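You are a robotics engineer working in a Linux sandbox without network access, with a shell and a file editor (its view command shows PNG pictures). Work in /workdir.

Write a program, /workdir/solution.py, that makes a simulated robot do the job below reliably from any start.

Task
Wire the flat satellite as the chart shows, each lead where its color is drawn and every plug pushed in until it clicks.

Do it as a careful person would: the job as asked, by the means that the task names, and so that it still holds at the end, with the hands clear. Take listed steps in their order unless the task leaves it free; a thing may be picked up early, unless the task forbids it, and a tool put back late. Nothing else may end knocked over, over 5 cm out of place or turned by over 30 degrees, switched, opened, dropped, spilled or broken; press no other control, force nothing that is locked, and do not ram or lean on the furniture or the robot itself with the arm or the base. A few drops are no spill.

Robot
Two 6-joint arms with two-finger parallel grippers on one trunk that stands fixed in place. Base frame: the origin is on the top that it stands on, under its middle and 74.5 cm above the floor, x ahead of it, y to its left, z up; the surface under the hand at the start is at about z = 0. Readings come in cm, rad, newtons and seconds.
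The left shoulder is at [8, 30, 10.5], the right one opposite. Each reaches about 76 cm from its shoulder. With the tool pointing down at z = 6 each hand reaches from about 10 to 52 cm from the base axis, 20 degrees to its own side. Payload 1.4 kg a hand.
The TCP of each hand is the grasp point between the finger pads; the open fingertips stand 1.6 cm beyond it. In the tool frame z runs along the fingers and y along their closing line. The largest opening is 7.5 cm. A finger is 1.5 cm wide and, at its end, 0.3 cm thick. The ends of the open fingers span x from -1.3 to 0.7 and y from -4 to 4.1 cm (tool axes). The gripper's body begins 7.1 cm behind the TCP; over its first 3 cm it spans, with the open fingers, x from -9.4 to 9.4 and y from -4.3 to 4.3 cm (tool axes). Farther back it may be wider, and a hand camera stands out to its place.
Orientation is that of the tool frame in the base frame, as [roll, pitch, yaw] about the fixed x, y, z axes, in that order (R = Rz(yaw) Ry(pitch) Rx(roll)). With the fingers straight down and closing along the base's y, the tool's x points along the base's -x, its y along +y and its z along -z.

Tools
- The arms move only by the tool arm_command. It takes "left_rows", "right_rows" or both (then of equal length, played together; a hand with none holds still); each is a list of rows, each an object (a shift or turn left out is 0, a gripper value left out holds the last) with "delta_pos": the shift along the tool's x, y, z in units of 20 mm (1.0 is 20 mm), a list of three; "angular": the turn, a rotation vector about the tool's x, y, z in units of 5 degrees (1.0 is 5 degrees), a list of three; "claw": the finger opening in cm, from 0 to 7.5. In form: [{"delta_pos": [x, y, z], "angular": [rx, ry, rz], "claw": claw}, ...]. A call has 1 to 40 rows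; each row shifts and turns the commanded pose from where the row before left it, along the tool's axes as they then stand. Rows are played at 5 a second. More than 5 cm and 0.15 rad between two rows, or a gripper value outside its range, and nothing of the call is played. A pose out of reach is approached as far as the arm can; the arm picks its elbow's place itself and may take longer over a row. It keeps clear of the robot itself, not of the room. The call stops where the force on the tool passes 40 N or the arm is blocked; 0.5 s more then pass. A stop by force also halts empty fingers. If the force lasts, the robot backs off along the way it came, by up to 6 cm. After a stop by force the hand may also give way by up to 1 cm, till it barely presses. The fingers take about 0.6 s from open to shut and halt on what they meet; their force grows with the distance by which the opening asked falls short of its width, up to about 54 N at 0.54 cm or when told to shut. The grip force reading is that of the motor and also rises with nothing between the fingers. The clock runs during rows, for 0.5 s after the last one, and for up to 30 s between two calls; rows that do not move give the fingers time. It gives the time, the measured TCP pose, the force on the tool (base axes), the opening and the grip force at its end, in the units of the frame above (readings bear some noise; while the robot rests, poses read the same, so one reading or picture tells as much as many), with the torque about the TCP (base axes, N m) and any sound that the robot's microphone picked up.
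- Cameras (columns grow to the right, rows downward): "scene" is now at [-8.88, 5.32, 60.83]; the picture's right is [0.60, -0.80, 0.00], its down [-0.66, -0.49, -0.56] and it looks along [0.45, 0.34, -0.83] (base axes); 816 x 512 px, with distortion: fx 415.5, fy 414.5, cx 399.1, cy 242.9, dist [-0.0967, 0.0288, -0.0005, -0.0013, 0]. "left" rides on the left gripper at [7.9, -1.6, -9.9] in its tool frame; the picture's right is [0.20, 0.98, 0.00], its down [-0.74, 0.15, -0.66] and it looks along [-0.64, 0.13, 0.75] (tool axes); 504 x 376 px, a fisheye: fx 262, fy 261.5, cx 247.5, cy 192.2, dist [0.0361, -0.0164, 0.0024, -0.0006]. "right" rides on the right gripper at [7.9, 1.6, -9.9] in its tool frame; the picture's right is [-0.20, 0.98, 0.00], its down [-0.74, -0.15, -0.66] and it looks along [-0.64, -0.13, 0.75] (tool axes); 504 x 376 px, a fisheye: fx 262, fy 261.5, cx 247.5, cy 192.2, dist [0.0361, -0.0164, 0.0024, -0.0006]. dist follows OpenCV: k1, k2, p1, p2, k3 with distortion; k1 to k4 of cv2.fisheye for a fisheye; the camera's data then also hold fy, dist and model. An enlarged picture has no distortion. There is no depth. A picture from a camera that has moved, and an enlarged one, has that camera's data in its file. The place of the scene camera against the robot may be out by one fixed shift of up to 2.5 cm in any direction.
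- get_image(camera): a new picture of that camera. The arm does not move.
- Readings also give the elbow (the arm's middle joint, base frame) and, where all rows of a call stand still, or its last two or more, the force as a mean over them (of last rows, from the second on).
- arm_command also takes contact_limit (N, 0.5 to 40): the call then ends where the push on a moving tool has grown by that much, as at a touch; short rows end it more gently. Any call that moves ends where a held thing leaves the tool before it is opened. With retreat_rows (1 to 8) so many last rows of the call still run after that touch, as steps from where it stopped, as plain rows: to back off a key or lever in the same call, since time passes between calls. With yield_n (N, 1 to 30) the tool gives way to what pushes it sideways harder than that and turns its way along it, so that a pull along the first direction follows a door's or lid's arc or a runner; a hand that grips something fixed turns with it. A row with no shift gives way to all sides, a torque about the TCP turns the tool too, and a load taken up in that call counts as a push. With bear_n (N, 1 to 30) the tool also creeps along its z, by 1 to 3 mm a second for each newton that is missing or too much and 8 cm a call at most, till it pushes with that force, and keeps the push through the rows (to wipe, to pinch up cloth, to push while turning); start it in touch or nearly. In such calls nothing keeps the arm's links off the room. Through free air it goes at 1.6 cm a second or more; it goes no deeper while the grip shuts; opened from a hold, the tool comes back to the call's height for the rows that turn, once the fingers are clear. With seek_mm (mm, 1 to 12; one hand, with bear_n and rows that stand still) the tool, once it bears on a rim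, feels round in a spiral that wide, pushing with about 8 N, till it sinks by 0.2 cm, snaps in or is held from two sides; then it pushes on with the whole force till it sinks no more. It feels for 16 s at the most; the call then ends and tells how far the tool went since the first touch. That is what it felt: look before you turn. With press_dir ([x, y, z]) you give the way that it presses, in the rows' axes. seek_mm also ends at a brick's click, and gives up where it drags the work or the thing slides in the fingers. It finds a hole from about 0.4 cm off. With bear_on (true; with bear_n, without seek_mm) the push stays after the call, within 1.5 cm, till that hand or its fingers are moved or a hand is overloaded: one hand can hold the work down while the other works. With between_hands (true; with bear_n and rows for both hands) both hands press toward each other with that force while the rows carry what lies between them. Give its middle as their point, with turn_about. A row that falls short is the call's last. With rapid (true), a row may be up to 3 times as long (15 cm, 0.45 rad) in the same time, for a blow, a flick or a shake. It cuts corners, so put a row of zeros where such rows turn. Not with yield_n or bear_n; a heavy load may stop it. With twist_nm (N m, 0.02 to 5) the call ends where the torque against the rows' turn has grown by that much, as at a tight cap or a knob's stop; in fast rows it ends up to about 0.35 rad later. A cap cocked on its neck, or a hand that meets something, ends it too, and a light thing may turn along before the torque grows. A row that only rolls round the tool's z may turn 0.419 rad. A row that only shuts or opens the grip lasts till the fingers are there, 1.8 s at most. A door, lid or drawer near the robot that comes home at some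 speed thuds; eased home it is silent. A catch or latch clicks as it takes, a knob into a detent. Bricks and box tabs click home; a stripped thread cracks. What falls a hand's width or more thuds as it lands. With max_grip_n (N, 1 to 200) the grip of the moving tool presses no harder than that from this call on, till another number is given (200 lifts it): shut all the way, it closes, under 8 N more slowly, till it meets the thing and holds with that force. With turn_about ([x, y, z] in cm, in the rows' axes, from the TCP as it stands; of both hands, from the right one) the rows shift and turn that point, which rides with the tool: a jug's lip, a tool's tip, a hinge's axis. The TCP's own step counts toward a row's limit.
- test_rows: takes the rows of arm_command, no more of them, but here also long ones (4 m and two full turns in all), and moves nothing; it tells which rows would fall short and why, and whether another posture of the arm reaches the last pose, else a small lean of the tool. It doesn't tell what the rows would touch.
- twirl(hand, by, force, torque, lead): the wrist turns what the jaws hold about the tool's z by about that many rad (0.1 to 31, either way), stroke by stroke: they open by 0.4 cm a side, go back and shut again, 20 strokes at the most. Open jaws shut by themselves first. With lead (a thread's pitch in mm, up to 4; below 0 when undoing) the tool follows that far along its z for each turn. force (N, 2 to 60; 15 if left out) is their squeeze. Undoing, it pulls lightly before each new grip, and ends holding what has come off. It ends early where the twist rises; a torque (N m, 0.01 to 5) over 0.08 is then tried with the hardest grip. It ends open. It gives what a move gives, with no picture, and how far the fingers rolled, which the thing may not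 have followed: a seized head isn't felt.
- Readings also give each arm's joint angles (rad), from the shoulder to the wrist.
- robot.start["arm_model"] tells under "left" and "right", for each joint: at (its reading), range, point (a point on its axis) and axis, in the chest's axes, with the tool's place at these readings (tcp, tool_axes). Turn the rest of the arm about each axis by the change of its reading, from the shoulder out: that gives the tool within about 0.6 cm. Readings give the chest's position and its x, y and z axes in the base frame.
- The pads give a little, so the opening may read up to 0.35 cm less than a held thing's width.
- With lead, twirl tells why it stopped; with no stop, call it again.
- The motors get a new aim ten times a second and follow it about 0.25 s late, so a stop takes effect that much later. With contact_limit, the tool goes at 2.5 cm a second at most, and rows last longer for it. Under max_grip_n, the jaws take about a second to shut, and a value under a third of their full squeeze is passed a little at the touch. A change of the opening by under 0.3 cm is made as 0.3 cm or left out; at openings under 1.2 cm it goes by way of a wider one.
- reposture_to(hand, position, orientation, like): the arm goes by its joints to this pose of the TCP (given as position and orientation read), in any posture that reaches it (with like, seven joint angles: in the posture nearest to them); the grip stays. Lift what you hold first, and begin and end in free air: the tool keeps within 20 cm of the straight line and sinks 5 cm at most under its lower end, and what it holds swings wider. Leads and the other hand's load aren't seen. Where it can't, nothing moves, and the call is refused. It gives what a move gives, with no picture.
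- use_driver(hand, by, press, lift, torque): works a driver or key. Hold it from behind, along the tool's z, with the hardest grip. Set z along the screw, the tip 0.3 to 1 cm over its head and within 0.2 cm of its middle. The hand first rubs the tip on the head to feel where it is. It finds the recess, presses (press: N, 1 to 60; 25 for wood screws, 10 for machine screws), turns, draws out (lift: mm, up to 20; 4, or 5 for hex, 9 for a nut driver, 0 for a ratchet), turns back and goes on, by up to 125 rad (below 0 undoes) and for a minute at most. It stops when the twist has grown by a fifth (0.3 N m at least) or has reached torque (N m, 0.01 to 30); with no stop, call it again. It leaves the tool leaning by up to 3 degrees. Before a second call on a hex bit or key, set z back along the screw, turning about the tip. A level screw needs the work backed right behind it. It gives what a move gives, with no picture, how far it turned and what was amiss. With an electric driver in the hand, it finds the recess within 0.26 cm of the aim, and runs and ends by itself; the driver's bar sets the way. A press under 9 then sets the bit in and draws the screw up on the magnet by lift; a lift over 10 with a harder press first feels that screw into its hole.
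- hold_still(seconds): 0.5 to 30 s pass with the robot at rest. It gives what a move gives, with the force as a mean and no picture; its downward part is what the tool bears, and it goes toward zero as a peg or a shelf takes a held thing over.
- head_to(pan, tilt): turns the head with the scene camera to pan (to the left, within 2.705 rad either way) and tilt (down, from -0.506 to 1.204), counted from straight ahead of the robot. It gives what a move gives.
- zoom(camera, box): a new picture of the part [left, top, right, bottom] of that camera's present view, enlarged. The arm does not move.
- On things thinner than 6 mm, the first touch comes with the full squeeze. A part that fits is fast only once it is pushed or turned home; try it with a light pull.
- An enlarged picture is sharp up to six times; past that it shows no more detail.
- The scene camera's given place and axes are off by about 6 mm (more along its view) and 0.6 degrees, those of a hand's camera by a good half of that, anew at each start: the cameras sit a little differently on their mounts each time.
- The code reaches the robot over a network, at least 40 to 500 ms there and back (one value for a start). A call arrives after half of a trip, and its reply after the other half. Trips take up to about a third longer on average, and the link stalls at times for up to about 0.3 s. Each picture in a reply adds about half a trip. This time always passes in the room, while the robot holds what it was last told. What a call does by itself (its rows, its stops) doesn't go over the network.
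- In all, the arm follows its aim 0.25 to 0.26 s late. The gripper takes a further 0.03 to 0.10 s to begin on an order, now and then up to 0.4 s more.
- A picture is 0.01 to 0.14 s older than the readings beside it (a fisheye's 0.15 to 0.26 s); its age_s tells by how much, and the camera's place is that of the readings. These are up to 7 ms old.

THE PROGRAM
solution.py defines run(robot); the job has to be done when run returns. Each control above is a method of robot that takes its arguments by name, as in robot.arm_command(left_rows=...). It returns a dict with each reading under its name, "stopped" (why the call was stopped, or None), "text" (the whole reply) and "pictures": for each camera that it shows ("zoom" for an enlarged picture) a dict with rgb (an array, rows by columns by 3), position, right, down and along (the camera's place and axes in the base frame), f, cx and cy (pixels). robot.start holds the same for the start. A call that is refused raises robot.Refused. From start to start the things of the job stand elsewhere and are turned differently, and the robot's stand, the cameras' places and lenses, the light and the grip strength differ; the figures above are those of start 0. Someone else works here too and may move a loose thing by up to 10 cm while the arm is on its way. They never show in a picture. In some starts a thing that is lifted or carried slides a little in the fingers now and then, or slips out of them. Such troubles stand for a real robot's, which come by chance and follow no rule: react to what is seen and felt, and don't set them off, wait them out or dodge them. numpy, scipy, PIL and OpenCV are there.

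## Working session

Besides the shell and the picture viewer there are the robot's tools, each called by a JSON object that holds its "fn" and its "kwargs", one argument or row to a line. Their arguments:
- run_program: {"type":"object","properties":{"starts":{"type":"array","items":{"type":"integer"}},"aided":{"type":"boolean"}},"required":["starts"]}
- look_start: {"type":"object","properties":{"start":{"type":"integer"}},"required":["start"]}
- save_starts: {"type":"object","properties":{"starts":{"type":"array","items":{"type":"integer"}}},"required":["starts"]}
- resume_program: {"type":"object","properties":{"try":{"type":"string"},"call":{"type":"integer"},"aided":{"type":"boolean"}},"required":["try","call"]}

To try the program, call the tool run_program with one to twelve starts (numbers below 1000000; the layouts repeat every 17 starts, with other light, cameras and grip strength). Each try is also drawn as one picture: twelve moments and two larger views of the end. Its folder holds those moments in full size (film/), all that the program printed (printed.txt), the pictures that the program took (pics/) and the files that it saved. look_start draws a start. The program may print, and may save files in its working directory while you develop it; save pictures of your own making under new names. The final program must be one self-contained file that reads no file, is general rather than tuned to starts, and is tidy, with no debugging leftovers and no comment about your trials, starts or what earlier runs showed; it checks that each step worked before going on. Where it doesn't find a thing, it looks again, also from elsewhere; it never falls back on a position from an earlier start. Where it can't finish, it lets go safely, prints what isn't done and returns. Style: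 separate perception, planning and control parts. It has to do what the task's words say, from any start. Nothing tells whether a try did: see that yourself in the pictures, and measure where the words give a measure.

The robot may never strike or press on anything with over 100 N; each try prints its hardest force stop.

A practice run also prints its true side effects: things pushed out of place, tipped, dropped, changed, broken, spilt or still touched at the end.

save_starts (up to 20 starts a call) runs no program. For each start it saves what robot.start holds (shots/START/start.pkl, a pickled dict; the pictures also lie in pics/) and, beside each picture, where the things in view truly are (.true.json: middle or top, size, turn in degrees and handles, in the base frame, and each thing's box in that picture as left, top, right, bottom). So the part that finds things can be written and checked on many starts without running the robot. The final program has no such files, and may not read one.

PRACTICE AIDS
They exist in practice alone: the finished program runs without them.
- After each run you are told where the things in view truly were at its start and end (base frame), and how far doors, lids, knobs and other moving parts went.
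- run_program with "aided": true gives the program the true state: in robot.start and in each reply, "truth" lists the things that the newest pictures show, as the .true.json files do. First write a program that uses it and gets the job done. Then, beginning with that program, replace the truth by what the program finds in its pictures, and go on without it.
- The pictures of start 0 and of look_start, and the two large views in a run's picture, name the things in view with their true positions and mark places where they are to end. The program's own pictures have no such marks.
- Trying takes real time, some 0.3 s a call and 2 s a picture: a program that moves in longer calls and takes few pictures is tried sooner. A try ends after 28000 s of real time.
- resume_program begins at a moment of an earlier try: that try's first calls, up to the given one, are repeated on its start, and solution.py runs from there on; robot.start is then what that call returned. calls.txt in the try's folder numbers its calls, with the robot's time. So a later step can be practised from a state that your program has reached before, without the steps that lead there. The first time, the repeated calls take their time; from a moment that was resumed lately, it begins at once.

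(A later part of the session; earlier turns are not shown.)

{"fn": "run_program", "kwargs": {
  "starts": [0,1,2,4,7,8,10,11],
  "aided": true
}}

```text
start 0: the program ran to its end; ended at 556 s after 308 calls; force stops 1, the hardest at 53 N; side effects: none; picture: runs/017_start0/film.png
truly, at the start (base frame, cm): red lead middle [23.2, 46.8, 0.5]; red plug middle [13.0, 46.2, 0.7], turned -74.0 degrees; red plug middle [14.3, 42.3, 0.7], turned -75.0 degrees; orange lead middle [25.8, 48.6, 0.4]; orange plug middle [17.7, 55.0, 0.8], turned -115.0 degrees; orange plug middle [16.3, 51.0, 0.8], turned -119.0 degrees; yellow lead middle [16.1, 63.6, 0.3]; yellow plug middle [6.8, 59.7, 0.8], turned -55.0 degrees; yellow plug middle [9.2, 56.2, 0.8], turned -55.0 degrees; blue lead middle [34.5, -13.8, 0.3]; blue plug middle [24.5, -12.9, 0.8], turned -83.0 degrees; blue plug middle [24.9, -17.0, 0.8], turned -83.0 degrees; green lead middle [24.6, -6.9, 0.3]; green plug middle [14.4, -6.7, 0.8], turned -79.0 degrees; green plug middle [15.2, -10.8, 0.8], turned -79.0 degrees; wiring chart middle [50.8, 19.3, 13.3], turned -91.0 degrees
truly, at the end (base frame, cm): red lead middle [24.1, 44.3, 0.3]; red plug middle [14.1, 45.8, 0.8], turned -87.0 degrees; red plug middle [14.3, 42.1, 0.8], turned -88.0 degrees; orange lead middle [27.2, 12.3, 3.5]; orange plug middle [28.9, 22.0, 1.4], turned -178.0 degrees; orange plug middle [21.7, 16.8, 4.4], turned 114.0 degrees; yellow lead middle [36.0, 15.8, 7.5]; yellow plug middle [35.0, 15.3, 4.9], turned -166.0 degrees; yellow plug middle [35.0, 25.0, 4.9], turned -88.0 degrees; blue lead middle [28.6, 10.8, 6.9]; blue plug middle [35.0, 9.7, 4.9], turned -112.0 degrees; blue plug middle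 [23.4, 19.6, 4.9], turned -54.0 degrees; green lead middle [24.1, -6.5, 0.3]; green plug middle [14.2, -6.8, 0.8], turned -75.0 degrees; green plug middle [14.7, -11.0, 0.8], turned -78.0 degrees; wiring chart middle [50.8, 19.3, 13.3], turned -91.0 degrees
0; [30.   22.29  0.86] yaw 89 s0.30 TRUE [28.8, 22.0, 1.4] yaw -268 tilt 90; [28.85  9.89  0.64] yaw 92 s0.17 TRUE [21.2, 17.0, 4.4] yaw 29 tilt 90; 
   #289 ['stops so far: 1, the hardest at 53 N']
522s #290 refine [22.06 17.07  4.47] d [-0.12  0.01 -0.29] yaw -149 rise 6 [0.94 0.64 0.2 ]  TRUE [21.2, 17.0, 4.4] yaw 29 tilt 90
   #291 ['stops so far: 1, the hardest at 53 N']
   #292 ['stops so far: 1, the hardest at 53 N']
   #293 ['stops so far: 1, the hardest at 53 N']
   #294 ['stops so far: 1, the hardest at 53 N']
   #295 ['stops so far: 1, the hardest at 53 N']
531s #295 down err [ 2.21 -1.13  1.99] held [0.86 2.92 2.9 ] th 87 F [-0.1, -0.3, 7.6]
   #296 ['stops so far: 1, the hardest at 53 N']
With the orange lead: the fingers missed the plug.
   #297 ['stops so far: 1, the hardest at 53 N']
   #298 ['stops so far: 1, the hardest at 53 N']
537s #298 ========= orange ['POWER A', 'COMPUTER POWER'] real 1082
   #299 ['stops so far: 1, the hardest at 53 N']
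541s #300 hand sees orange [22.76 16.98  4.62] yaw -155 s0.36 TRUE [21.7, 16.8, 4.4] yaw 24 tilt 90; [30.7  22.18  0.69] yaw -108 s0.21 TRUE [28.9, 22.0, 1.4] yaw -268 tilt 90; [30.54 14.58  0.84] yaw 89 s0.13 TRUE [28.9, 22.0, 1.4] yaw -268 tilt 90; 
541s #300 grasp left (True, -0.1, 0.33, -0.18) [22.76 16.98  4.62]
   #301 ['stops so far: 1, the hardest at 53 N']
546s #302 hand sees orange [22.73 16.8   4.69] yaw -155 s0.39 TRUE [21.7, 16.8, 4.4] yaw 24 tilt 90; [30.17 22.31  0.85] yaw 91 s0.29 TRUE [28.9, 22.0, 1.4] yaw -268 tilt 90; 
   #303 ['left hand out of reach, approached as far as the arm can: row 6 (row 6: joint 4 at its end (1 is at the shoulder); short by 0.5 cm and 0.07 rad)', 'stops so far: 1, the hardest at 53 N']
548s #304 hand sees orange [22.68 16.92  4.6 ] yaw -156 s0.38 TRUE [21.7, 16.8, 4.4] yaw 24 tilt 90; [30.13 22.2   1.01] yaw 90 s0.31 TRUE [28.9, 22.0, 1.4] yaw -268 tilt 90; 
   #305 ['stops so far: 1, the hardest at 53 N']
552s #306 hand sees orange [22.71 16.82  4.8 ] yaw -155 s0.38 TRUE [21.7, 16.8, 4.4] yaw 24 tilt 90; [30.14 22.21  1.02] yaw 91 s0.31 TRUE [28.9, 22.0, 1.4] yaw -268 tilt 90; 
   #307 ['stops so far: 1, the hardest at 53 N']
556s #308 hand sees orange [22.72 16.99  4.51] yaw -156 s0.35 TRUE [21.7, 16.8, 4.4] yaw 24 tilt 90; [30.16 22.31  0.88] yaw 92 s0.29 TRUE [28.9, 22.0, 1.4] yaw -268 tilt 90; 
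With the orange lead: the orange plug is not where it was seen.
556s #308 ========= green ['COMPUTER SUN', 'SENSOR OUT'] real 1104



END seated 4 real 1104

start 1: the program ran to its end; ended at 913 s after 594 calls; force stops 1, the hardest at 40 N; side effects: none; picture: runs/017_start1/film.png
truly, at the start (base frame, cm): red lead middle [23.8, 35.5, 0.6]; red plug middle [14.6, 34.1, 0.8], turned -69.0 degrees; red plug middle [16.1, 30.2, 0.8], turned -69.0 degrees; orange lead middle [44.0, 49.2, 0.3]; orange plug middle [35.5, 54.6, 0.8], turned -110.0 degrees; orange plug middle [34.1, 50.6, 0.8], turned -110.0 degrees; yellow lead middle [36.7, 65.8, 0.3]; yellow plug middle [27.3, 69.4, 0.8], turned -99.0 degrees; yellow plug middle [26.7, 65.2, 0.8], turned -99.0 degrees; blue lead middle [47.1, -11.6, 0.3]; blue plug middle [37.5, -14.6, 0.8], turned -61.0 degrees; blue plug middle [39.6, -18.3, 0.8], turned -61.0 degrees; green lead middle [30.2, -10.0, 0.3]; green plug middle [23.3, -2.6, 0.8], turned -125.0 degrees; green plug middle [20.9, -6.1, 0.8], turned -125.0 degrees
truly, at the end (base frame, cm): red lead middle [38.3, 37.7, 6.3]; red plug middle [28.9, 42.9, 1.2], turned -128.0 degrees; red plug middle [33.5, 33.5, 4.9], turned -101.0 degrees; orange lead middle [43.7, 37.8, 4.7]; orange plug middle [45.0, 30.0, 4.9], turned -78.0 degrees; orange plug middle [34.3, 41.6, 0.8], turned 129.0 degrees; yellow lead middle [50.2, 20.2, 9.1]; yellow plug middle [44.9, 15.3, 4.9], turned -133.0 degrees; yellow plug middle [45.0, 25.0, 5.0], turned -78.0 degrees; blue lead middle [38.6, 11.1, 10.0]; blue plug middle [45.0, 9.7, 4.9], turned -87.0 degrees; blue plug middle [33.4, 19.5, 4.9], turned -45.0 degrees; green lead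 middle [37.1, 9.3, 12.6]; green plug middle [33.4, 6.0, 4.9], turned -121.0 degrees; green plug middle [33.4, 14.5, 4.9], turned -46.0 degrees; wiring chart middle [62.6, 16.0, 13.3], turned -91.0 degrees
8
862s #559  tip err [-0.14  0.53 -0.32] lag [ 0.2  0.3  1.9 -1.7 -1.2  0.2] w 1.43
864s #560  tip err [-0.1   0.47 -0.13] lag [ 0.3  0.1  1.8 -1.5 -2.6  0.1] w 1.43
866s #561  tip err [ 0.04 -0.08 -0.03] lag [ 0.4  0.1  1.7 -1.3 -2.2 -0.1] w 1.45
871s #565 held [ 0.45 -0.06  1.99] th 19.8 [0.95 0.58 1.  ] w 1.35 at [32.62 39.12  8.95] tilt 2 TRUE [30.8, 39.2, 9.2] yaw -101 tilt 3
875s #567 sight 48 [-0.07  0.05 -0.19] [-0.06  0.15 -0.33]
875s #567 offsets [ 0.08 -0.18 -0.38 -3.84 -0.06  4.7 ] [35.4  19.09  3.6 ]
875s #568 held [ 0.51 -0.01  1.79] th 19.0 [0.98 0.67 1.  ] w 1.35 at [35.38 33.43  9.05] tilt 0 TRUE [33.6, 33.8, 9.1] yaw -190 tilt 1
878s #570 sight 44 [-0.03  0.1  -0.13] [ 0.01  0.13 -0.16]
878s #571 held [0.55 0.03 1.69] th 18.3 [1.   0.43 1.  ] w 1.35 at [35.41 33.21  7.8 ] tilt 1 TRUE [33.7, 33.5, 7.8] yaw -192 tilt 1
881s #572 aim [0.   0.09 0.08]
881s #572 before push  TRUE [33.6, 33.6, 6.1] yaw -191 tilt 2
883s #573  push [-0.13  0.03 -0.27] F [0.3, 0.4, 7.4] 
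885s #574  push [-0.12  0.01 -0.44] F [1.7, 1.7, 11.9] 
886s #575  push [-0.1   0.01 -0.86] F [-1.5, 0.7, 13.5] snap
The red plug clicked into BATTERY OUT.
891s #578 ========= red ['POWER BAT'] real 1862
893s #580 hand sees red [32.23 39.34  0.75] yaw 173 s0.30 TRUE [30.6, 39.6, 1.1] yaw -208 tilt 74; 
893s #580 grasp left (True, -0.2, 0.17, -0.18) [32.23 39.34  0.75]
896s #582 hand sees red [32.3  39.27  0.66] yaw 171 s0.60 TRUE [30.6, 39.6, 1.1] yaw -208 tilt 74; 
897s #584 refine [32.22 39.23  0.9 ] d [-0.09 -0.04  0.24] yaw 171 rise -8 [1.   0.21 1.  ]  TRUE [30.6, 39.6, 1.1] yaw -208 tilt 74
901s #587 down err [-0.01  0.12  0.45] held [0.68 0.18 1.54] th 72 F [5.8, 2.9, 8.9]
   #588 ['stops so far: 1, the hardest at 40 N', 'stopped in row 1 (left hand): the force on the tool passed its limit at 40 N (the readings are from after the stop); the commanded pose is now the measured one']
With the red lead: the left arm stopped: stopped in row 1 (left hand): the force on the tool passed its limit at 40 N (the readings are from after the stop); the commanded pose is now the measured one.
   #589 ['stops so far: 1, the hardest at 40 N']
904s #589 lay [31.46 42.42  1.97]
   #590 ['stops so far: 1, the hardest at 40 N']
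   #591 ['stops so far: 1, the hardest at 40 N']
   #592 ['stops so far: 1, the hardest at 40 N']
   #593 ['stops so far: 1, the hardest at 40 N']
   #594 ['stops so far: 1, the hardest at 40 N']
913s #594 ========= red ['POWER BAT'] real 1900



END seated 8 real 1900

start 2: the program ran to its end; ended at 766 s after 419 calls; force stops 0; side effects: none; picture: runs/017_start2/film.png
truly, at the start (base frame, cm): red lead middle [26.0, 38.9, 0.5]; red plug middle [16.9, 35.3, 0.8], turned -64.0 degrees; red plug middle [18.8, 31.5, 0.8], turned -64.0 degrees; orange lead middle [28.3, 42.7, 0.6]; orange plug middle [20.8, 49.3, 0.8], turned -123.0 degrees; orange plug middle [18.5, 45.8, 0.8], turned -123.0 degrees; yellow lead middle [48.4, 75.8, 0.3]; yellow plug middle [39.4, 71.2, 0.8], turned -51.0 degrees; yellow plug middle [42.0, 68.0, 0.8], turned -51.0 degrees; blue lead middle [24.9, -16.5, 0.3]; blue plug middle [16.6, -10.8, 0.8], turned -113.0 degrees; blue plug middle [15.0, -14.6, 0.8], turned -113.0 degrees; green lead middle [29.4, -0.1, 0.5]; green plug middle [21.1, 6.2, 0.8], turned -109.0 degrees; green plug middle [19.8, 2.2, 0.8], turned -109.0 degrees; heater collar middle [35.5, 103.0, 1.4], turned -90.0 degrees
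truly, at the end (base frame, cm): red plug middle [18.8, 31.5, 0.8], turned -64.0 degrees; orange lead middle [42.7, 23.3, 10.2]; orange plug middle [33.4, 24.5, 4.9], turned -89.0 degrees; yellow lead middle [50.2, 19.1, 7.8]; yellow plug middle [45.0, 25.0, 4.9], turned -100.0 degrees; yellow plug middle [44.9, 15.3, 4.9], turned 46.0 degrees; blue lead middle [43.1, 17.6, 10.0]; blue plug middle [33.4, 19.5, 4.9], turned -89.0 degrees; blue plug middle [45.0, 9.7, 4.9], turned -67.0 degrees; green lead middle [37.0, 2.5, 5.7]; green plug middle [26.3, 1.4, 1.2], turned -98.0 degrees; green plug middle [33.3, 6.0, 4.9], turned -110.0 degrees; wiring chart middle [61.8, 24.7, 13.3], turned -88.0 degrees
] yaw -168 s0.42 TRUE [26.3, 1.4, 1.2] yaw -188 tilt 78; 
With the green lead: the green plug is not where it was seen.
662s #386 ========= green ['COMPUTER SUN'] real 1254
667s #388 hand sees green [27.25  1.02  0.89] yaw -173 s0.53 TRUE [26.3, 1.4, 1.2] yaw -188 tilt 78; 
667s #388 grasp left (True, 0.15, 0.17, 0.35) [27.25  1.02  0.89]
671s #390 hand sees green [27.29  1.7   0.77] yaw -169 s0.35 TRUE [26.3, 1.4, 1.2] yaw -188 tilt 78; 
679s #392 hand sees green [26.34  0.73  0.13] yaw -170 s0.41 TRUE [26.3, 1.4, 1.2] yaw -188 tilt 78; [34.45  5.58  4.36] yaw -12 s0.13 TRUE [33.3, 6.0, 4.9] yaw -200 tilt 2; 
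687s #394 hand sees green [27.47  1.45  0.72] yaw -169 s0.35 TRUE [26.3, 1.4, 1.2] yaw -188 tilt 78; 
695s #396 hand sees green [26.23  0.75  0.03] yaw -169 s0.40 TRUE [26.3, 1.4, 1.2] yaw -188 tilt 78; 
With the green lead: the green plug is not where it was seen.
697s #397 ========= green ['COMPUTER SUN'] real 1285
702s #399 hand sees green [27.27  0.96  0.82] yaw -174 s0.48 TRUE [26.3, 1.4, 1.2] yaw -188 tilt 78; 
702s #399 grasp left (True, 0.15, 0.17, 0.35) [27.27  0.96  0.82]
706s #401 hand sees green [27.34  1.69  0.76] yaw -169 s0.35 TRUE [26.3, 1.4, 1.2] yaw -188 tilt 78; 
714s #403 hand sees green [26.21  0.68 -0.  ] yaw -170 s0.43 TRUE [26.3, 1.4, 1.2] yaw -188 tilt 78; [35.88  5.61  4.34] yaw 58 s0.12 TRUE [33.3, 6.0, 4.9] yaw -200 tilt 2; 
722s #405 hand sees green [27.39  1.35  0.87] yaw -168 s0.38 TRUE [26.3, 1.4, 1.2] yaw -188 tilt 78; 
729s #407 hand sees green [26.24  0.72 -0.  ] yaw -169 s0.44 TRUE [26.3, 1.4, 1.2] yaw -188 tilt 78; 
With the green lead: the green plug is not where it was seen.
732s #408 ========= green ['COMPUTER SUN'] real 1318
736s #410 hand sees green [27.27  0.98  0.86] yaw -175 s0.51 TRUE [26.3, 1.4, 1.2] yaw -188 tilt 78; 
736s #410 grasp left (True, 0.15, 0.17, 0.35) [27.27  0.98  0.86]
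740s #412 hand sees green [27.32  1.66  0.81] yaw -169 s0.37 TRUE [26.3, 1.4, 1.2] yaw -188 tilt 78; 
749s #414 hand sees green [26.31  0.72  0.14] yaw -170 s0.41 TRUE [26.3, 1.4, 1.2] yaw -188 tilt 78; [34.43  5.59  4.21] yaw 167 s0.13 TRUE [33.3, 6.0, 4.9] yaw -200 tilt 2; 
756s #416 hand sees green [27.44  1.39  0.78] yaw -168 s0.42 TRUE [26.3, 1.4, 1.2] yaw -188 tilt 78; 
764s #418 hand sees green [26.29  0.74  0.11] yaw -170 s0.39 TRUE [26.3, 1.4, 1.2] yaw -188 tilt 78; 
With the green lead: the green plug is not where it was seen.
766s #419 ========= red ['POWER BAT', 'BATTERY OUT'] real 1355



END seated 7 real 1355

start 4: the program ran to its end; ended at 299 s after 182 calls; force stops 0; side effects: none; picture: runs/017_start4/film.png
truly, at the start (base frame, cm): red lead middle [31.8, 51.3, 0.3]; red plug middle [21.9, 49.1, 0.8], turned -64.0 degrees; red plug middle [23.9, 44.7, 0.8], turned -62.0 degrees; orange lead middle [21.4, 48.0, 0.3]; orange plug middle [11.3, 47.2, 0.8], turned -73.0 degrees; orange plug middle [12.5, 43.1, 0.8], turned -73.0 degrees; yellow lead middle [17.3, 65.6, 0.3]; yellow plug middle [7.6, 68.6, 0.8], turned -95.0 degrees; yellow plug middle [7.2, 64.5, 0.8], turned -95.0 degrees; blue lead middle [13.9, -9.7, 0.3]; blue plug middle [3.8, -9.7, 0.8], turned -78.0 degrees; blue plug middle [4.7, -13.8, 0.8], turned -78.0 degrees; green lead middle [24.9, -7.5, 0.4]; green plug middle [15.2, -4.5, 0.8], turned -95.0 degrees; green plug middle [14.8, -8.7, 0.8], turned -95.0 degrees; wiring chart middle [46.3, 23.6, 13.3], turned -85.0 degrees
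truly, at the end (base frame, cm): red lead middle [32.4, 50.7, 0.3]; red plug middle [21.9, 49.1, 0.8], turned -64.0 degrees; red plug middle [27.1, 40.9, 0.8], turned -41.0 degrees; orange lead middle [21.4, 48.0, 0.3]; orange plug middle [11.3, 47.2, 0.8], turned -74.0 degrees; orange plug middle [12.5, 43.1, 0.8], turned -73.0 degrees; yellow lead middle [32.7, 17.1, 5.4]; yellow plug middle [30.0, 15.3, 4.9], turned 176.0 degrees; yellow plug middle [30.0, 25.0, 4.9], turned -88.0 degrees; blue lead middle [13.7, -11.5, 0.3]; blue plug middle [2.9, -8.2, 0.8], turned -89.0 degrees; blue plug middle [7.7, -10.9, 0.8], turned -160.0 degrees; green lead middle [24.9, -7.6, 0.3]; green plug middle [15.2, -4.5, 0.8], turned -95.0 degrees; green plug middle [14.8, -9.2, 0.8], turned -95.0 degrees
.14] yaw -168 s0.56 TRUE [4.7, -13.8, 0.8] yaw -168 tilt 90; [ 2.25 -9.69  1.22] yaw -167 s0.54 TRUE [3.8, -9.5, 0.8] yaw -168 tilt 90; 
   #135 ["left hand out of reach, approached as far as the arm can: row 2 (row 2: the arm would meet the robot's body; short by 1.0 cm and 0.0 rad)"]
215s #136 refine [  3.1  -13.98   1.23] d [-0.03  0.08  0.09] yaw -168 rise 1 [1.   0.23 0.99]  TRUE [4.7, -13.8, 0.8] yaw -168 tilt 90
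220s #139 down err [-0.03 -0.13  0.43] held [0.67 0.13 1.49] th 80 F [1.6, -2.6, 6.2]
With the blue lead: there is no free way.
225s #142 lay [  8.92 -11.99   2.6 ]
While setting the plug down: there is no free way.
228s #144 ========= blue ['RADIO LINK', 'COMPUTER LINK'] real 416
236s #148 head sees blue [ 2.38 -8.51  0.61] yaw -168 s0.58 TRUE [3.8, -9.5, 0.8] yaw -168 tilt 90; [  3.19 -12.35   0.44] yaw -171 s0.49 TRUE [4.6, -13.3, 0.8] yaw -171 tilt 90; 
236s #148 grasp left (True, -0.2, 0, 0) [ 2.38 -8.51  0.61]
244s #150 hand sees blue [ 2.35 -9.7   1.08] yaw -168 s0.59 TRUE [3.8, -9.5, 0.8] yaw -168 tilt 90; [  3.16 -13.58   1.03] yaw -171 s0.46 TRUE [4.6, -13.3, 0.8] yaw -171 tilt 90; 
245s #152 refine [ 2.3  -9.61  1.16] d [-0.04  0.09  0.08] yaw -168 rise 2 [1.   0.32 0.96]  TRUE [3.8, -9.5, 0.8] yaw -168 tilt 90
251s #156 down err [0.02 0.27 0.4 ] held [ 0.81 -0.27  1.48] th 80 F [1.3, 3.7, 7.3]
With the blue lead: there is no free way.
256s #159 lay [  9.3  -12.14   2.6 ]
While setting the plug down: there is no free way.
259s #161 ========= blue ['RADIO LINK', 'COMPUTER LINK'] real 453
267s #165 head sees blue [  3.2  -12.28   0.5 ] yaw -171 s0.52 TRUE [4.6, -13.3, 0.8] yaw -171 tilt 90; [ 2.41 -7.57  0.6 ] yaw -172 s0.51 TRUE [3.8, -8.6, 0.8] yaw -172 tilt 90; 
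267s #165 grasp left (True, -0.2, 0, 0) [  3.2  -12.28   0.5 ]
275s #167 hand sees blue [ 2.26 -8.79  1.19] yaw -171 s0.49 TRUE [3.8, -8.6, 0.8] yaw -172 tilt 90; [  3.07 -13.5    1.17] yaw -171 s0.46 TRUE [4.6, -13.3, 0.8] yaw -171 tilt 90; 
276s #169 refine [  3.07 -13.42   1.22] d [-0.01  0.08  0.04] yaw -171 rise 1 [0.98 0.22 1.  ]  TRUE [4.6, -13.3, 0.8] yaw -171 tilt 90
282s #173 down err [0.03 0.08 0.41] held [ 0.77 -0.08  1.51] th 79 F [2.4, -2.1, 8.5]
With the blue lead: there is no free way.
287s #176 lay [  9.11 -12.12   2.61]
   #178 ['left hand out of reach, approached as far as the arm can: row 5 (row 5: the arm would meet the other arm; short by 0.6 cm and 0.0 rad)']
299s #182 ========= blue ['RADIO LINK', 'COMPUTER LINK'] real 511



END seated 2 real 511

start 7: the program ran to its end; ended at 624 s after 328 calls; force stops 0; side effects: none; picture: runs/017_start7/film.png
truly, at the start (base frame, cm): red lead middle [34.4, 48.2, 0.3]; red plug middle [24.3, 47.3, 0.8], turned -72.0 degrees; red plug middle [25.6, 43.4, 0.8], turned -73.0 degrees; orange lead middle [19.8, 48.0, 0.3]; orange plug middle [10.8, 52.7, 0.8], turned -105.0 degrees; orange plug middle [9.7, 48.7, 0.8], turned -105.0 degrees; yellow lead middle [15.7, 64.3, 0.3]; yellow plug middle [5.6, 62.9, 0.8], turned -70.0 degrees; yellow plug middle [7.1, 59.0, 0.8], turned -70.0 degrees; blue lead middle [21.0, -6.0, 0.3]; blue plug middle [11.0, -4.6, 0.8], turned -86.0 degrees; blue plug middle [11.3, -8.8, 0.8], turned -86.0 degrees; green lead middle [15.5, 3.4, 0.5]; green plug middle [7.2, 8.9, 0.8], turned -80.0 degrees; green plug middle [7.9, 4.8, 0.8], turned -80.0 degrees; wiring chart middle [52.6, 19.9, 13.3], turned -88.0 degrees
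truly, at the end (base frame, cm): red lead middle [34.0, 35.9, 2.5]; red plug middle [24.7, 33.0, 4.3], turned 86.0 degrees; red plug middle [23.8, 39.9, 0.7], turned 81.0 degrees; orange lead middle [31.8, 29.0, 6.5]; orange plug middle [35.0, 30.0, 4.9], turned -177.0 degrees; orange plug middle [23.4, 24.5, 4.9], turned -100.0 degrees; yellow lead middle [38.0, 17.4, 5.5]; yellow plug middle [35.0, 15.3, 4.9], turned -144.0 degrees; yellow plug middle [35.0, 25.0, 4.9], turned -88.0 degrees; blue lead middle [28.0, 12.1, 7.0]; blue plug middle [23.4, 19.5, 4.9], turned -78.0 degrees; blue plug middle [35.0, 9.7, 5.1], turned -102.0 degrees; green lead middle [21.8, -0.7, 3.6]; green plug middle [23.4, 6.0, 4.9], turned -127.0 degrees; green plug middle [12.3, 2.6, 0.8], turned -85.0 degrees; wiring chart middle [52.6, 19.9, 13.3], turned -88.0 degrees
9  0.6  1.5  0.1 -0.5] w 1.44
566s #296  tip err [ 0.09 -0.91  0.38] lag [-0.7 -0.7  0.9  3.1  1.  -0.4] w 1.44
568s #297  tip err [-0.07 -0.94  0.47] lag [-1.  -0.3  1.2  4.6  1.8 -0.6] w 1.41
570s #298  tip err [-0.05 -0.11  0.26] lag [-1.1  0.2  1.2  4.7  2.  -0.7] w 1.44
576s #302 held [ 0.33 -0.06  1.9 ] th 24.0 [1.   0.28 0.85] w 1.34 at [18.14  0.65  8.13] tilt 7 TRUE [20.4, 1.2, 7.9] yaw -267 tilt 8
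580s #304 sight 28 [ 0.13 -0.05  0.23] [-0.66 -0.1   0.39]
580s #304 offsets [ 0.21  0.08  1.12  4.53 -0.04  2.79] [21.21 19.18  3.6 ]
580s #305 held [0.37 0.03 1.89] th 24.5 [1.   0.21 0.83] w 1.34 at [20.97  5.81  7.82] tilt 1 TRUE [23.0, 6.2, 7.7] yaw -218 tilt 2
584s #307 sight 30 [-0.07 -0.18  0.17] [-0.56  0.    0.05]
584s #308 held [0.36 0.01 2.01] th 25.7 [1.   0.31 0.86] w 1.34 at [21.24  5.69  6.82] tilt 1 TRUE [23.4, 6.2, 6.8] yaw -217 tilt 1
588s #309 aim [0.1  0.03 0.02]
591s #310 aim [-0.11 -0.14  0.13]
594s #311 aim [0.06 0.07 0.03]
596s #312 aim [-0.01 -0.11  0.03]
599s #313 aim [-0.   -0.15  0.18]
599s #313 before push  TRUE [23.3, 5.9, 6.5] yaw -217 tilt 1
601s #314  push [ 0.07 -0.01 -0.4 ] F [0.1, -0.4, 5.4] 
603s #315  push [ 0.02 -0.03 -0.67] F [0.6, 1.1, 10.7] 
605s #316  push [ 0.02 -0.04 -0.81] F [-1.3, 2.0, 15.2] 
607s #317  push [ 0.02 -0.05 -1.24] F [-2.0, 3.7, 16.4] snap
The green plug clicked into SENSOR OUT.
613s #320 ========= green ['COMPUTER SUN'] real 1271
616s #322 hand sees green [10.08  1.36  0.66] yaw -178 s0.51 TRUE [12.3, 2.6, 0.8] yaw -175 tilt 90; 
616s #322 grasp left (True, -0.2, 0, 0.35) [10.08  1.36  0.66]
With the green lead: there is no free way.
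616s #322 ========= green ['COMPUTER SUN'] real 1275
619s #324 hand sees green [10.36  1.5   0.6 ] yaw -175 s0.50 TRUE [12.3, 2.6, 0.8] yaw -175 tilt 90; 
619s #324 grasp left (True, -0.1, 0.17, 0.18) [10.36  1.5   0.6 ]
With the green lead: there is no free way.
619s #324 ========= green ['COMPUTER SUN'] real 1279
621s #326 hand sees green [10.35  1.57  0.68] yaw -177 s0.51 TRUE [12.3, 2.6, 0.8] yaw -175 tilt 90; 
621s #326 grasp left (True, -0.2, 0, 0.35) [10.35  1.57  0.68]
With the green lead: there is no free way.
621s #326 ========= green ['COMPUTER SUN'] real 1282
623s #328 hand sees green [10.32  1.65  0.78] yaw -176 s0.50 TRUE [12.3, 2.6, 0.8] yaw -175 tilt 90; 
623s #328 grasp left (True, -0.2, 0, 0.35) [10.32  1.65  0.78]
With the green lead: there is no free way.
623s #328 ========= red ['POWER BAT', 'BATTERY OUT'] real 1286



END seated 7 real 1286

start 8: the program ran to its end; ended at 811 s after 465 calls; force stops 0; side effects: none; picture: runs/017_start8/film.png
truly, at the start (base frame, cm): red lead middle [37.7, 44.2, 0.3]; red plug middle [28.3, 47.9, 0.8], turned -99.0 degrees; red plug middle [27.6, 43.7, 0.8], turned -99.0 degrees; orange lead middle [49.1, 52.0, 0.3]; orange plug middle [41.8, 59.0, 0.8], turned -121.0 degrees; orange plug middle [39.6, 55.4, 0.8], turned -121.0 degrees; yellow lead middle [31.3, 58.6, 0.3]; yellow plug middle [21.7, 61.8, 0.8], turned -96.0 degrees; yellow plug middle [21.2, 57.6, 0.8], turned -96.0 degrees; blue lead middle [49.8, -13.7, 0.3]; blue plug middle [39.8, -12.6, 0.8], turned -84.0 degrees; blue plug middle [40.2, -16.8, 0.8], turned -84.0 degrees; green lead middle [27.4, -2.9, 0.3]; green plug middle [17.6, 0.0, 0.8], turned -94.0 degrees; green plug middle [17.3, -4.2, 0.8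], turned -94.0 degrees; heater collar middle [35.5, 103.0, 1.4], turned -90.0 degrees
truly, at the end (base frame, cm): red lead middle [41.1, 29.5, 10.9]; red plug middle [45.0, 35.0, 4.9], turned -172.0 degrees; red plug middle [33.4, 33.5, 4.9], turned -68.0 degrees; orange lead middle [40.3, 31.0, 6.4]; orange plug middle [33.4, 24.5, 4.9], turned -177.0 degrees; orange plug middle [45.0, 30.0, 4.9], turned -99.0 degrees; yellow lead middle [48.2, 17.6, 5.4]; yellow plug middle [45.1, 15.3, 4.9], turned -158.0 degrees; yellow plug middle [45.0, 25.0, 4.9], turned -78.0 degrees; blue lead middle [39.6, 11.2, 6.1]; blue plug middle [45.0, 9.7, 4.9], turned -90.0 degrees; blue plug middle [33.4, 19.5, 4.9], turned 0.0 degrees; green lead middle [37.2, 10.2, 12.4]; green plug middle [33.4, 6.0, 4.9], turned -131.0 degrees; green plug middle [33.3, 14.5, 4.9], turned -44.0 degrees
167 s0.52 TRUE [26.8, 43.9, 0.8] yaw -193 tilt 90; 
734s #424 refine [27.03 44.41  0.64] d [-0.01  0.02  0.24] yaw 167 rise 2 [1.   0.25 0.94]  TRUE [26.8, 43.9, 0.8] yaw -193 tilt 90
739s #427 down err [0.23 0.   0.32] held [ 0.98 -0.06  1.41] th 81 F [3.1, -0.2, 9.1]
749s #431 held [ 1.18 -0.11  1.39] th 81.4 [0.92 0.63 0.4 ] w 1.33 at [31.03 40.97  7.08] tilt 58 TRUE [30.6, 40.5, 7.2] yaw -123 tilt 57
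756s #435  tip err [-0.04  0.55 -0.61] lag [ 0.   0.1 -0.4  1.1 -1.3  0. ] w 1.42
758s #436  tip err [-0.11  0.47 -0.11] lag [ 0.3 -0.1 -0.5  1.3 -2.4  0.2] w 1.44
759s #437  tip err [-0.1   0.2   0.14] lag [ 0.4 -0.1 -0.3  0.9 -3.1  0.1] w 1.44
761s #438  tip err [-0.02 -0.07  0.12] lag [ 0.3  0.  -0.1  0.5 -3.  -0.1] w 1.43
766s #442 held [ 0.46 -0.04  2.22] th 28.9 [1.   0.65 1.  ] w 1.34 at [30.69 39.98  7.63] tilt 11 TRUE [30.3, 39.5, 7.7] yaw -142 tilt 12
772s #444 sight 27 [ 0.05  0.04 -0.12] [ 0.42 -0.13 -0.18]
772s #444 offsets [ 0.12  0.22 -0.61 -0.14  1.34 -0.56] [33.87 19.74  3.6 ]
772s #445 held [0.5  0.06 2.08] th 27.8 [1.   0.52 0.97] w 1.34 at [45.44 35.52  8.9 ] tilt 2 TRUE [45.0, 35.2, 9.0] yaw -262 tilt 1
776s #447 sight 20 [-0.01  0.06 -0.05] [ 0.43 -0.04 -0.07]
776s #448 held [0.42 0.07 2.2 ] th 29.3 [1.   0.42 1.  ] w 1.34 at [45.72 35.25  7.08] tilt 1 TRUE [45.2, 35.0, 7.2] yaw -263 tilt 1
780s #449 aim [-0.02  0.19 -0.12]
782s #450 aim [-0.03 -0.22 -0.22]
785s #451 aim [0.08 0.   0.18]
785s #451 before push  TRUE [45.0, 35.0, 6.4] yaw -263 tilt 1
787s #452  push [ 0.11 -0.01 -0.28] F [1.5, 1.3, 4.9] 
789s #453  push [ 0.11 -0.01 -0.56] F [0.4, 2.2, 7.8] 
791s #454  push [ 0.12 -0.03 -0.65] F [1.2, 1.4, 9.9] 
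793s #455  push [ 0.16 -0.02 -0.72] F [-1.1, 2.4, 13.4] 
795s #456  push [ 0.15 -0.01 -0.8 ] F [-2.4, 1.4, 16.2] 
796s #457  push [ 0.19 -0.   -1.02] F [-4.4, 1.8, 18.0] 
798s #458  push [ 0.24 -0.02 -1.26] F [-6.2, 1.0, 20.3] snap
The red plug clicked into POWER BAT.
810s #465 inspect POWER BAT True ring 0.56 plug 0.25
810s #465 inspect BATTERY OUT True ring 0.50 plug 0.53
810s #465 inspect POWER A True ring 0.44 plug 0.33
810s #465 inspect COMPUTER POWER True ring 0.49 plug 0.55
810s #465 inspect POWER B True ring 0.44 plug 0.39
810s #465 inspect RADIO POWER True ring 0.46 plug 0.54
810s #465 inspect COMPUTER SUN True ring 0.50 plug 0.47
810s #465 inspect SENSOR OUT True ring 0.38 plug 0.51
810s #465 inspect RADIO LINK True ring 0.50 plug 0.33
810s #465 inspect COMPUTER LINK True ring 0.44 plug 0.43



END seated 10 real 1616

start 10: the program ran to its end; ended at 742 s after 450 calls; force stops 0; side effects: none; picture: runs/017_start10/film.png
truly, at the start (base frame, cm): red lead middle [24.6, 39.5, 0.3]; orange lead middle [26.0, 54.5, 0.3]; orange plug middle [15.9, 55.3, 0.8], turned -83.0 degrees; orange plug middle [16.5, 51.1, 0.8], turned -83.0 degrees; yellow lead middle [40.9, 67.2, 0.3]; yellow plug middle [31.6, 71.1, 0.8], turned -100.0 degrees; yellow plug middle [30.8, 67.0, 0.8], turned -100.0 degrees; blue lead middle [48.2, -21.1, 0.3]; blue plug middle [40.5, -14.6, 0.8], turned -118.0 degrees; blue plug middle [38.5, -18.3, 0.8], turned -118.0 degrees; green lead middle [31.7, -7.2, 0.3]; green plug middle [24.0, -0.7, 0.8], turned -118.0 degrees; green plug middle [22.0, -4.4, 0.8], turned -118.0 degrees; wiring chart middle [61.5, 19.7, 13.3], turned -94.0 degrees
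truly, at the end (base frame, cm): red lead middle [24.6, 39.5, 0.3]; red plug middle [15.9, 37.7, 0.8], turned -88.0 degrees; red plug middle [15.9, 33.9, 0.8], turned -90.0 degrees; orange lead middle [42.5, 23.1, 9.6]; orange plug middle [45.0, 30.0, 4.9], turned -135.0 degrees; orange plug middle [33.4, 24.5, 4.9], turned -88.0 degrees; yellow lead middle [48.1, 17.4, 5.5]; yellow plug middle [45.0, 15.3, 4.9], turned -133.0 degrees; yellow plug middle [45.0, 25.0, 4.9], turned -78.0 degrees; blue lead middle [43.5, 16.6, 9.4]; blue plug middle [33.4, 19.5, 4.9], turned -91.0 degrees; blue plug middle [45.0, 9.7, 4.9], turned -89.0 degrees; green lead middle [38.4, 10.6, 8.9]; green plug middle [33.4, 14.5, 4.9], turned 158.0 degrees; green plug middle [33.4, 6.0, 4.9], turned -109.0 degrees
d [-1.53 -2.56  1.1 ] th 77 F [2.5, 1.8, 11.1]
With the red lead: the fingers missed the plug.
694s #425 ========= red ['POWER BAT', 'BATTERY OUT'] real 1405
699s #427 hand sees red [14.96 37.66  0.48] yaw -179 s0.56 TRUE [15.9, 37.7, 0.8] yaw -178 tilt 90; [14.98 33.83  0.57] yaw 178 s0.52 TRUE [15.9, 33.9, 0.8] yaw -180 tilt 90; 
699s #427 grasp left (True, -0.35, 0, 0) [14.96 37.66  0.48]
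703s #429 hand sees red [14.92 37.57  0.68] yaw -180 s0.35 TRUE [15.9, 37.7, 0.8] yaw -178 tilt 90; 
704s #431 refine [14.95 37.62  0.71] d [0.03 0.05 0.03] yaw 179 rise 8 [0.44 0.37 0.  ]  TRUE [15.9, 37.7, 0.8] yaw -178 tilt 90
With the red lead: the red plug is not under the fingers.
707s #432 ========= red ['POWER BAT', 'BATTERY OUT'] real 1419
712s #434 hand sees red [14.95 37.64  0.58] yaw -179 s0.56 TRUE [15.9, 37.7, 0.8] yaw -178 tilt 90; [14.95 33.77  0.43] yaw 178 s0.49 TRUE [15.9, 33.9, 0.8] yaw -180 tilt 90; 
712s #434 grasp left (True, -0.35, 0, 0) [14.95 37.64  0.58]
716s #436 hand sees red [14.91 37.59  0.77] yaw -179 s0.37 TRUE [15.9, 37.7, 0.8] yaw -178 tilt 90; 
718s #438 refine [14.92 38.02  1.46] d [0.01 0.43 0.7 ] yaw -174 rise 1 [0.25 0.35 0.  ]  TRUE [15.9, 37.7, 0.8] yaw -178 tilt 90
With the red lead: the red plug is not under the fingers.
720s #439 ========= red ['POWER BAT', 'BATTERY OUT'] real 1433
726s #441 hand sees red [14.95 37.64  0.46] yaw -179 s0.59 TRUE [15.9, 37.7, 0.8] yaw -178 tilt 90; [14.96 33.82  0.54] yaw 178 s0.47 TRUE [15.9, 33.9, 0.8] yaw -180 tilt 90; 
726s #441 grasp left (True, -0.35, 0, 0) [14.95 37.64  0.46]
730s #443 hand sees red [14.9  37.63  0.83] yaw -179 s0.39 TRUE [15.9, 37.7, 0.8] yaw -178 tilt 90; 
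731s #445 refine [14.89 37.63  0.77] d [-0.01 -0.01 -0.06] yaw 180 rise 8 [0.46 0.4  0.01]  TRUE [15.9, 37.7, 0.8] yaw -178 tilt 90
With the red lead: the red plug is not under the fingers.
741s #450 inspect POWER BAT False ring 0.99 plug -0.25
741s #450 inspect BATTERY OUT False ring 0.98 plug -0.25
741s #450 inspect POWER A True ring 0.43 plug 0.46
741s #450 inspect COMPUTER POWER True ring 0.45 plug 0.52
741s #450 inspect POWER B True ring 0.25 plug 0.47
741s #450 inspect RADIO POWER True ring 0.47 plug 0.49
741s #450 inspect COMPUTER SUN True ring 0.46 plug 0.58
741s #450 inspect SENSOR OUT True ring 0.43 plug 0.57
741s #450 inspect RADIO LINK True ring 0.47 plug 0.38
741s #450 inspect COMPUTER LINK True ring 0.42 plug 0.48
741s #450 ========= red ['POWER BAT', 'BATTERY OUT'] real 1458



END seated 8 real 1458

start 11: the program ran to its end; ended at 671 s after 446 calls; force stops 0; side effects: none; picture: runs/017_start11/film.png
truly, at the start (base frame, cm): red lead middle [25.5, 38.9, 0.7]; red plug middle [17.5, 40.2, 0.8], turned -116.0 degrees; red plug middle [15.6, 36.4, 0.8], turned -116.0 degrees; orange lead middle [44.9, 52.1, 0.3]; orange plug middle [37.1, 58.6, 0.8], turned -118.0 degrees; orange plug middle [35.2, 54.9, 0.8], turned -118.0 degrees; yellow lead middle [33.7, 61.7, 0.3]; yellow plug middle [24.9, 64.5, 0.8], turned -112.0 degrees; yellow plug middle [23.4, 60.6, 0.8], turned -112.0 degrees; blue lead middle [19.9, -16.4, 0.3]; blue plug middle [12.0, -10.1, 0.8], turned -117.0 degrees; blue plug middle [10.1, -13.8, 0.8], turned -117.0 degrees; green lead middle [28.5, -3.0, 0.3]; green plug middle [18.3, -4.6, 0.8], turned -63.0 degrees; green plug middle [20.2, -8.4, 0.8], turned -63.0 degrees; heater collar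 middle [30.5, 103.0, 1.4], turned -90.0 degrees
truly, at the end (base frame, cm): red lead middle [22.3, 38.2, 1.0]; red plug middle [15.1, 36.9, 0.8], turned -114.0 degrees; red plug middle [12.3, 36.3, 0.8], turned -111.0 degrees; orange lead middle [35.1, 31.8, 8.3]; orange plug middle [28.4, 24.5, 4.9], turned -134.0 degrees; orange plug middle [40.0, 30.0, 4.9], turned -78.0 degrees; yellow lead middle [42.5, 33.8, 7.4]; yellow plug middle [40.0, 25.0, 4.9], turned -87.0 degrees; yellow plug middle [35.2, 40.1, 1.1], turned -13.0 degrees; blue lead middle [38.3, 16.5, 10.3]; blue plug middle [28.4, 19.5, 4.9], turned -121.0 degrees; blue plug middle [40.1, 9.7, 4.9], turned -78.0 degrees; green lead middle [32.5, 10.8, 12.1]; green plug middle [28.4, 6.0, 4.9], turned -108.0 degrees; green plug middle [28.3, 14.5, 4.9], turned -44.0 degrees
 -0.09] F [0.4, 0.5, 8.9] 
629s #416  push [-0.05 -0.09 -0.13] F [-2.3, 0.6, 14.4] 
630s #417  push [-0.05 -0.11 -0.17] F [-4.3, 3.7, 20.1] 
630s #417 missed  TRUE [28.3, 14.4, 5.9] yaw -136 tilt 1
632s #419 sight 44 [-0.01 -0.06  0.08] [-0.23  0.21  0.08]
632s #420 held [0.37 0.08 2.2 ] th 26.2 [0.98 0.43 1.  ] w 1.35 at [27.97 14.06  6.98] tilt 2 TRUE [27.9, 14.6, 7.0] yaw -135 tilt 1
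635s #422 sight 37 [-0.06 -0.1   0.08] [-0.2   0.17  0.05]
635s #423 held [0.37 0.11 2.24] th 25.9 [1.   0.23 0.98] w 1.35 at [28.26 14.08  6.41] tilt 0 TRUE [28.2, 14.7, 6.5] yaw -135 tilt 1
638s #424 aim [ 0.08 -0.15  0.04]
640s #425 aim [-0.12  0.06 -0.01]
643s #426 aim [0.07 0.05 0.13]
643s #426 before push  TRUE [28.3, 14.5, 6.5] yaw -135 tilt 2
645s #427  push [ 0.13  0.08 -0.33] F [-0.5, 0.6, 4.5] 
646s #428  push [ 0.17  0.07 -0.65] F [-0.8, -0.6, 9.6] 
648s #429  push [ 0.13  0.01 -0.75] F [-2.0, 0.9, 13.3] 
650s #430  push [ 0.22  0.09 -1.22] F [-3.7, 0.9, 17.5] snap
The green plug clicked into COMPUTER SUN.
654s #433 ========= red ['POWER BAT', 'BATTERY OUT'] real 1376
657s #435 hand sees red [11.99 36.52  0.87] yaw 159 s0.24 TRUE [12.3, 36.3, 0.8] yaw -201 tilt 86; [15.39 36.47  0.74] yaw 114 s0.19 TRUE [15.1, 36.9, 0.8] yaw -204 tilt 90; 
657s #435 grasp left (True, -0.2, 0, 0) [11.99 36.52  0.87]
   #436 ["left hand out of reach, approached as far as the arm can: row 11 (row 11: the arm would meet the robot's body; short by 0.6 cm and 0.07 rad)"]
660s #437 hand sees red [12.1  36.44  0.66] yaw 160 s0.50 TRUE [12.3, 36.3, 0.8] yaw -201 tilt 86; [14.94 36.91  0.57] yaw 155 s0.31 TRUE [15.1, 36.9, 0.8] yaw -204 tilt 90; 
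   #438 ["left hand out of reach, approached as far as the arm can: row 1 (row 1: the arm would meet the robot's body; short by 0.9 cm and 0.0 rad)"]
662s #439 refine [12.19 36.46  0.61] d [ 0.09  0.02 -0.05] yaw 159 rise 1 [0.96 0.46 0.48]  TRUE [12.3, 36.3, 0.8] yaw -201 tilt 86
   #440 ["left hand out of reach, approached as far as the arm can: row 5 (row 5: the arm would meet the robot's body; short by 0.6 cm and 0.017 rad)"]
   #443 ["left hand out of reach, approached as far as the arm can: row 1 (row 1: the arm would meet the robot's body; short by 0.4 cm and 0.0 rad)"]
668s #444 down err [-0.47 -0.12  6.22] held [-0.74  0.23  7.11] th 80 F [0.5, -0.9, 0.7]
With the red lead: the fingers missed the plug.
While lifting the hand: a pose is out of reach.
671s #446 ========= red ['POWER BAT', 'BATTERY OUT'] real 1392



END seated 7 real 1392
```

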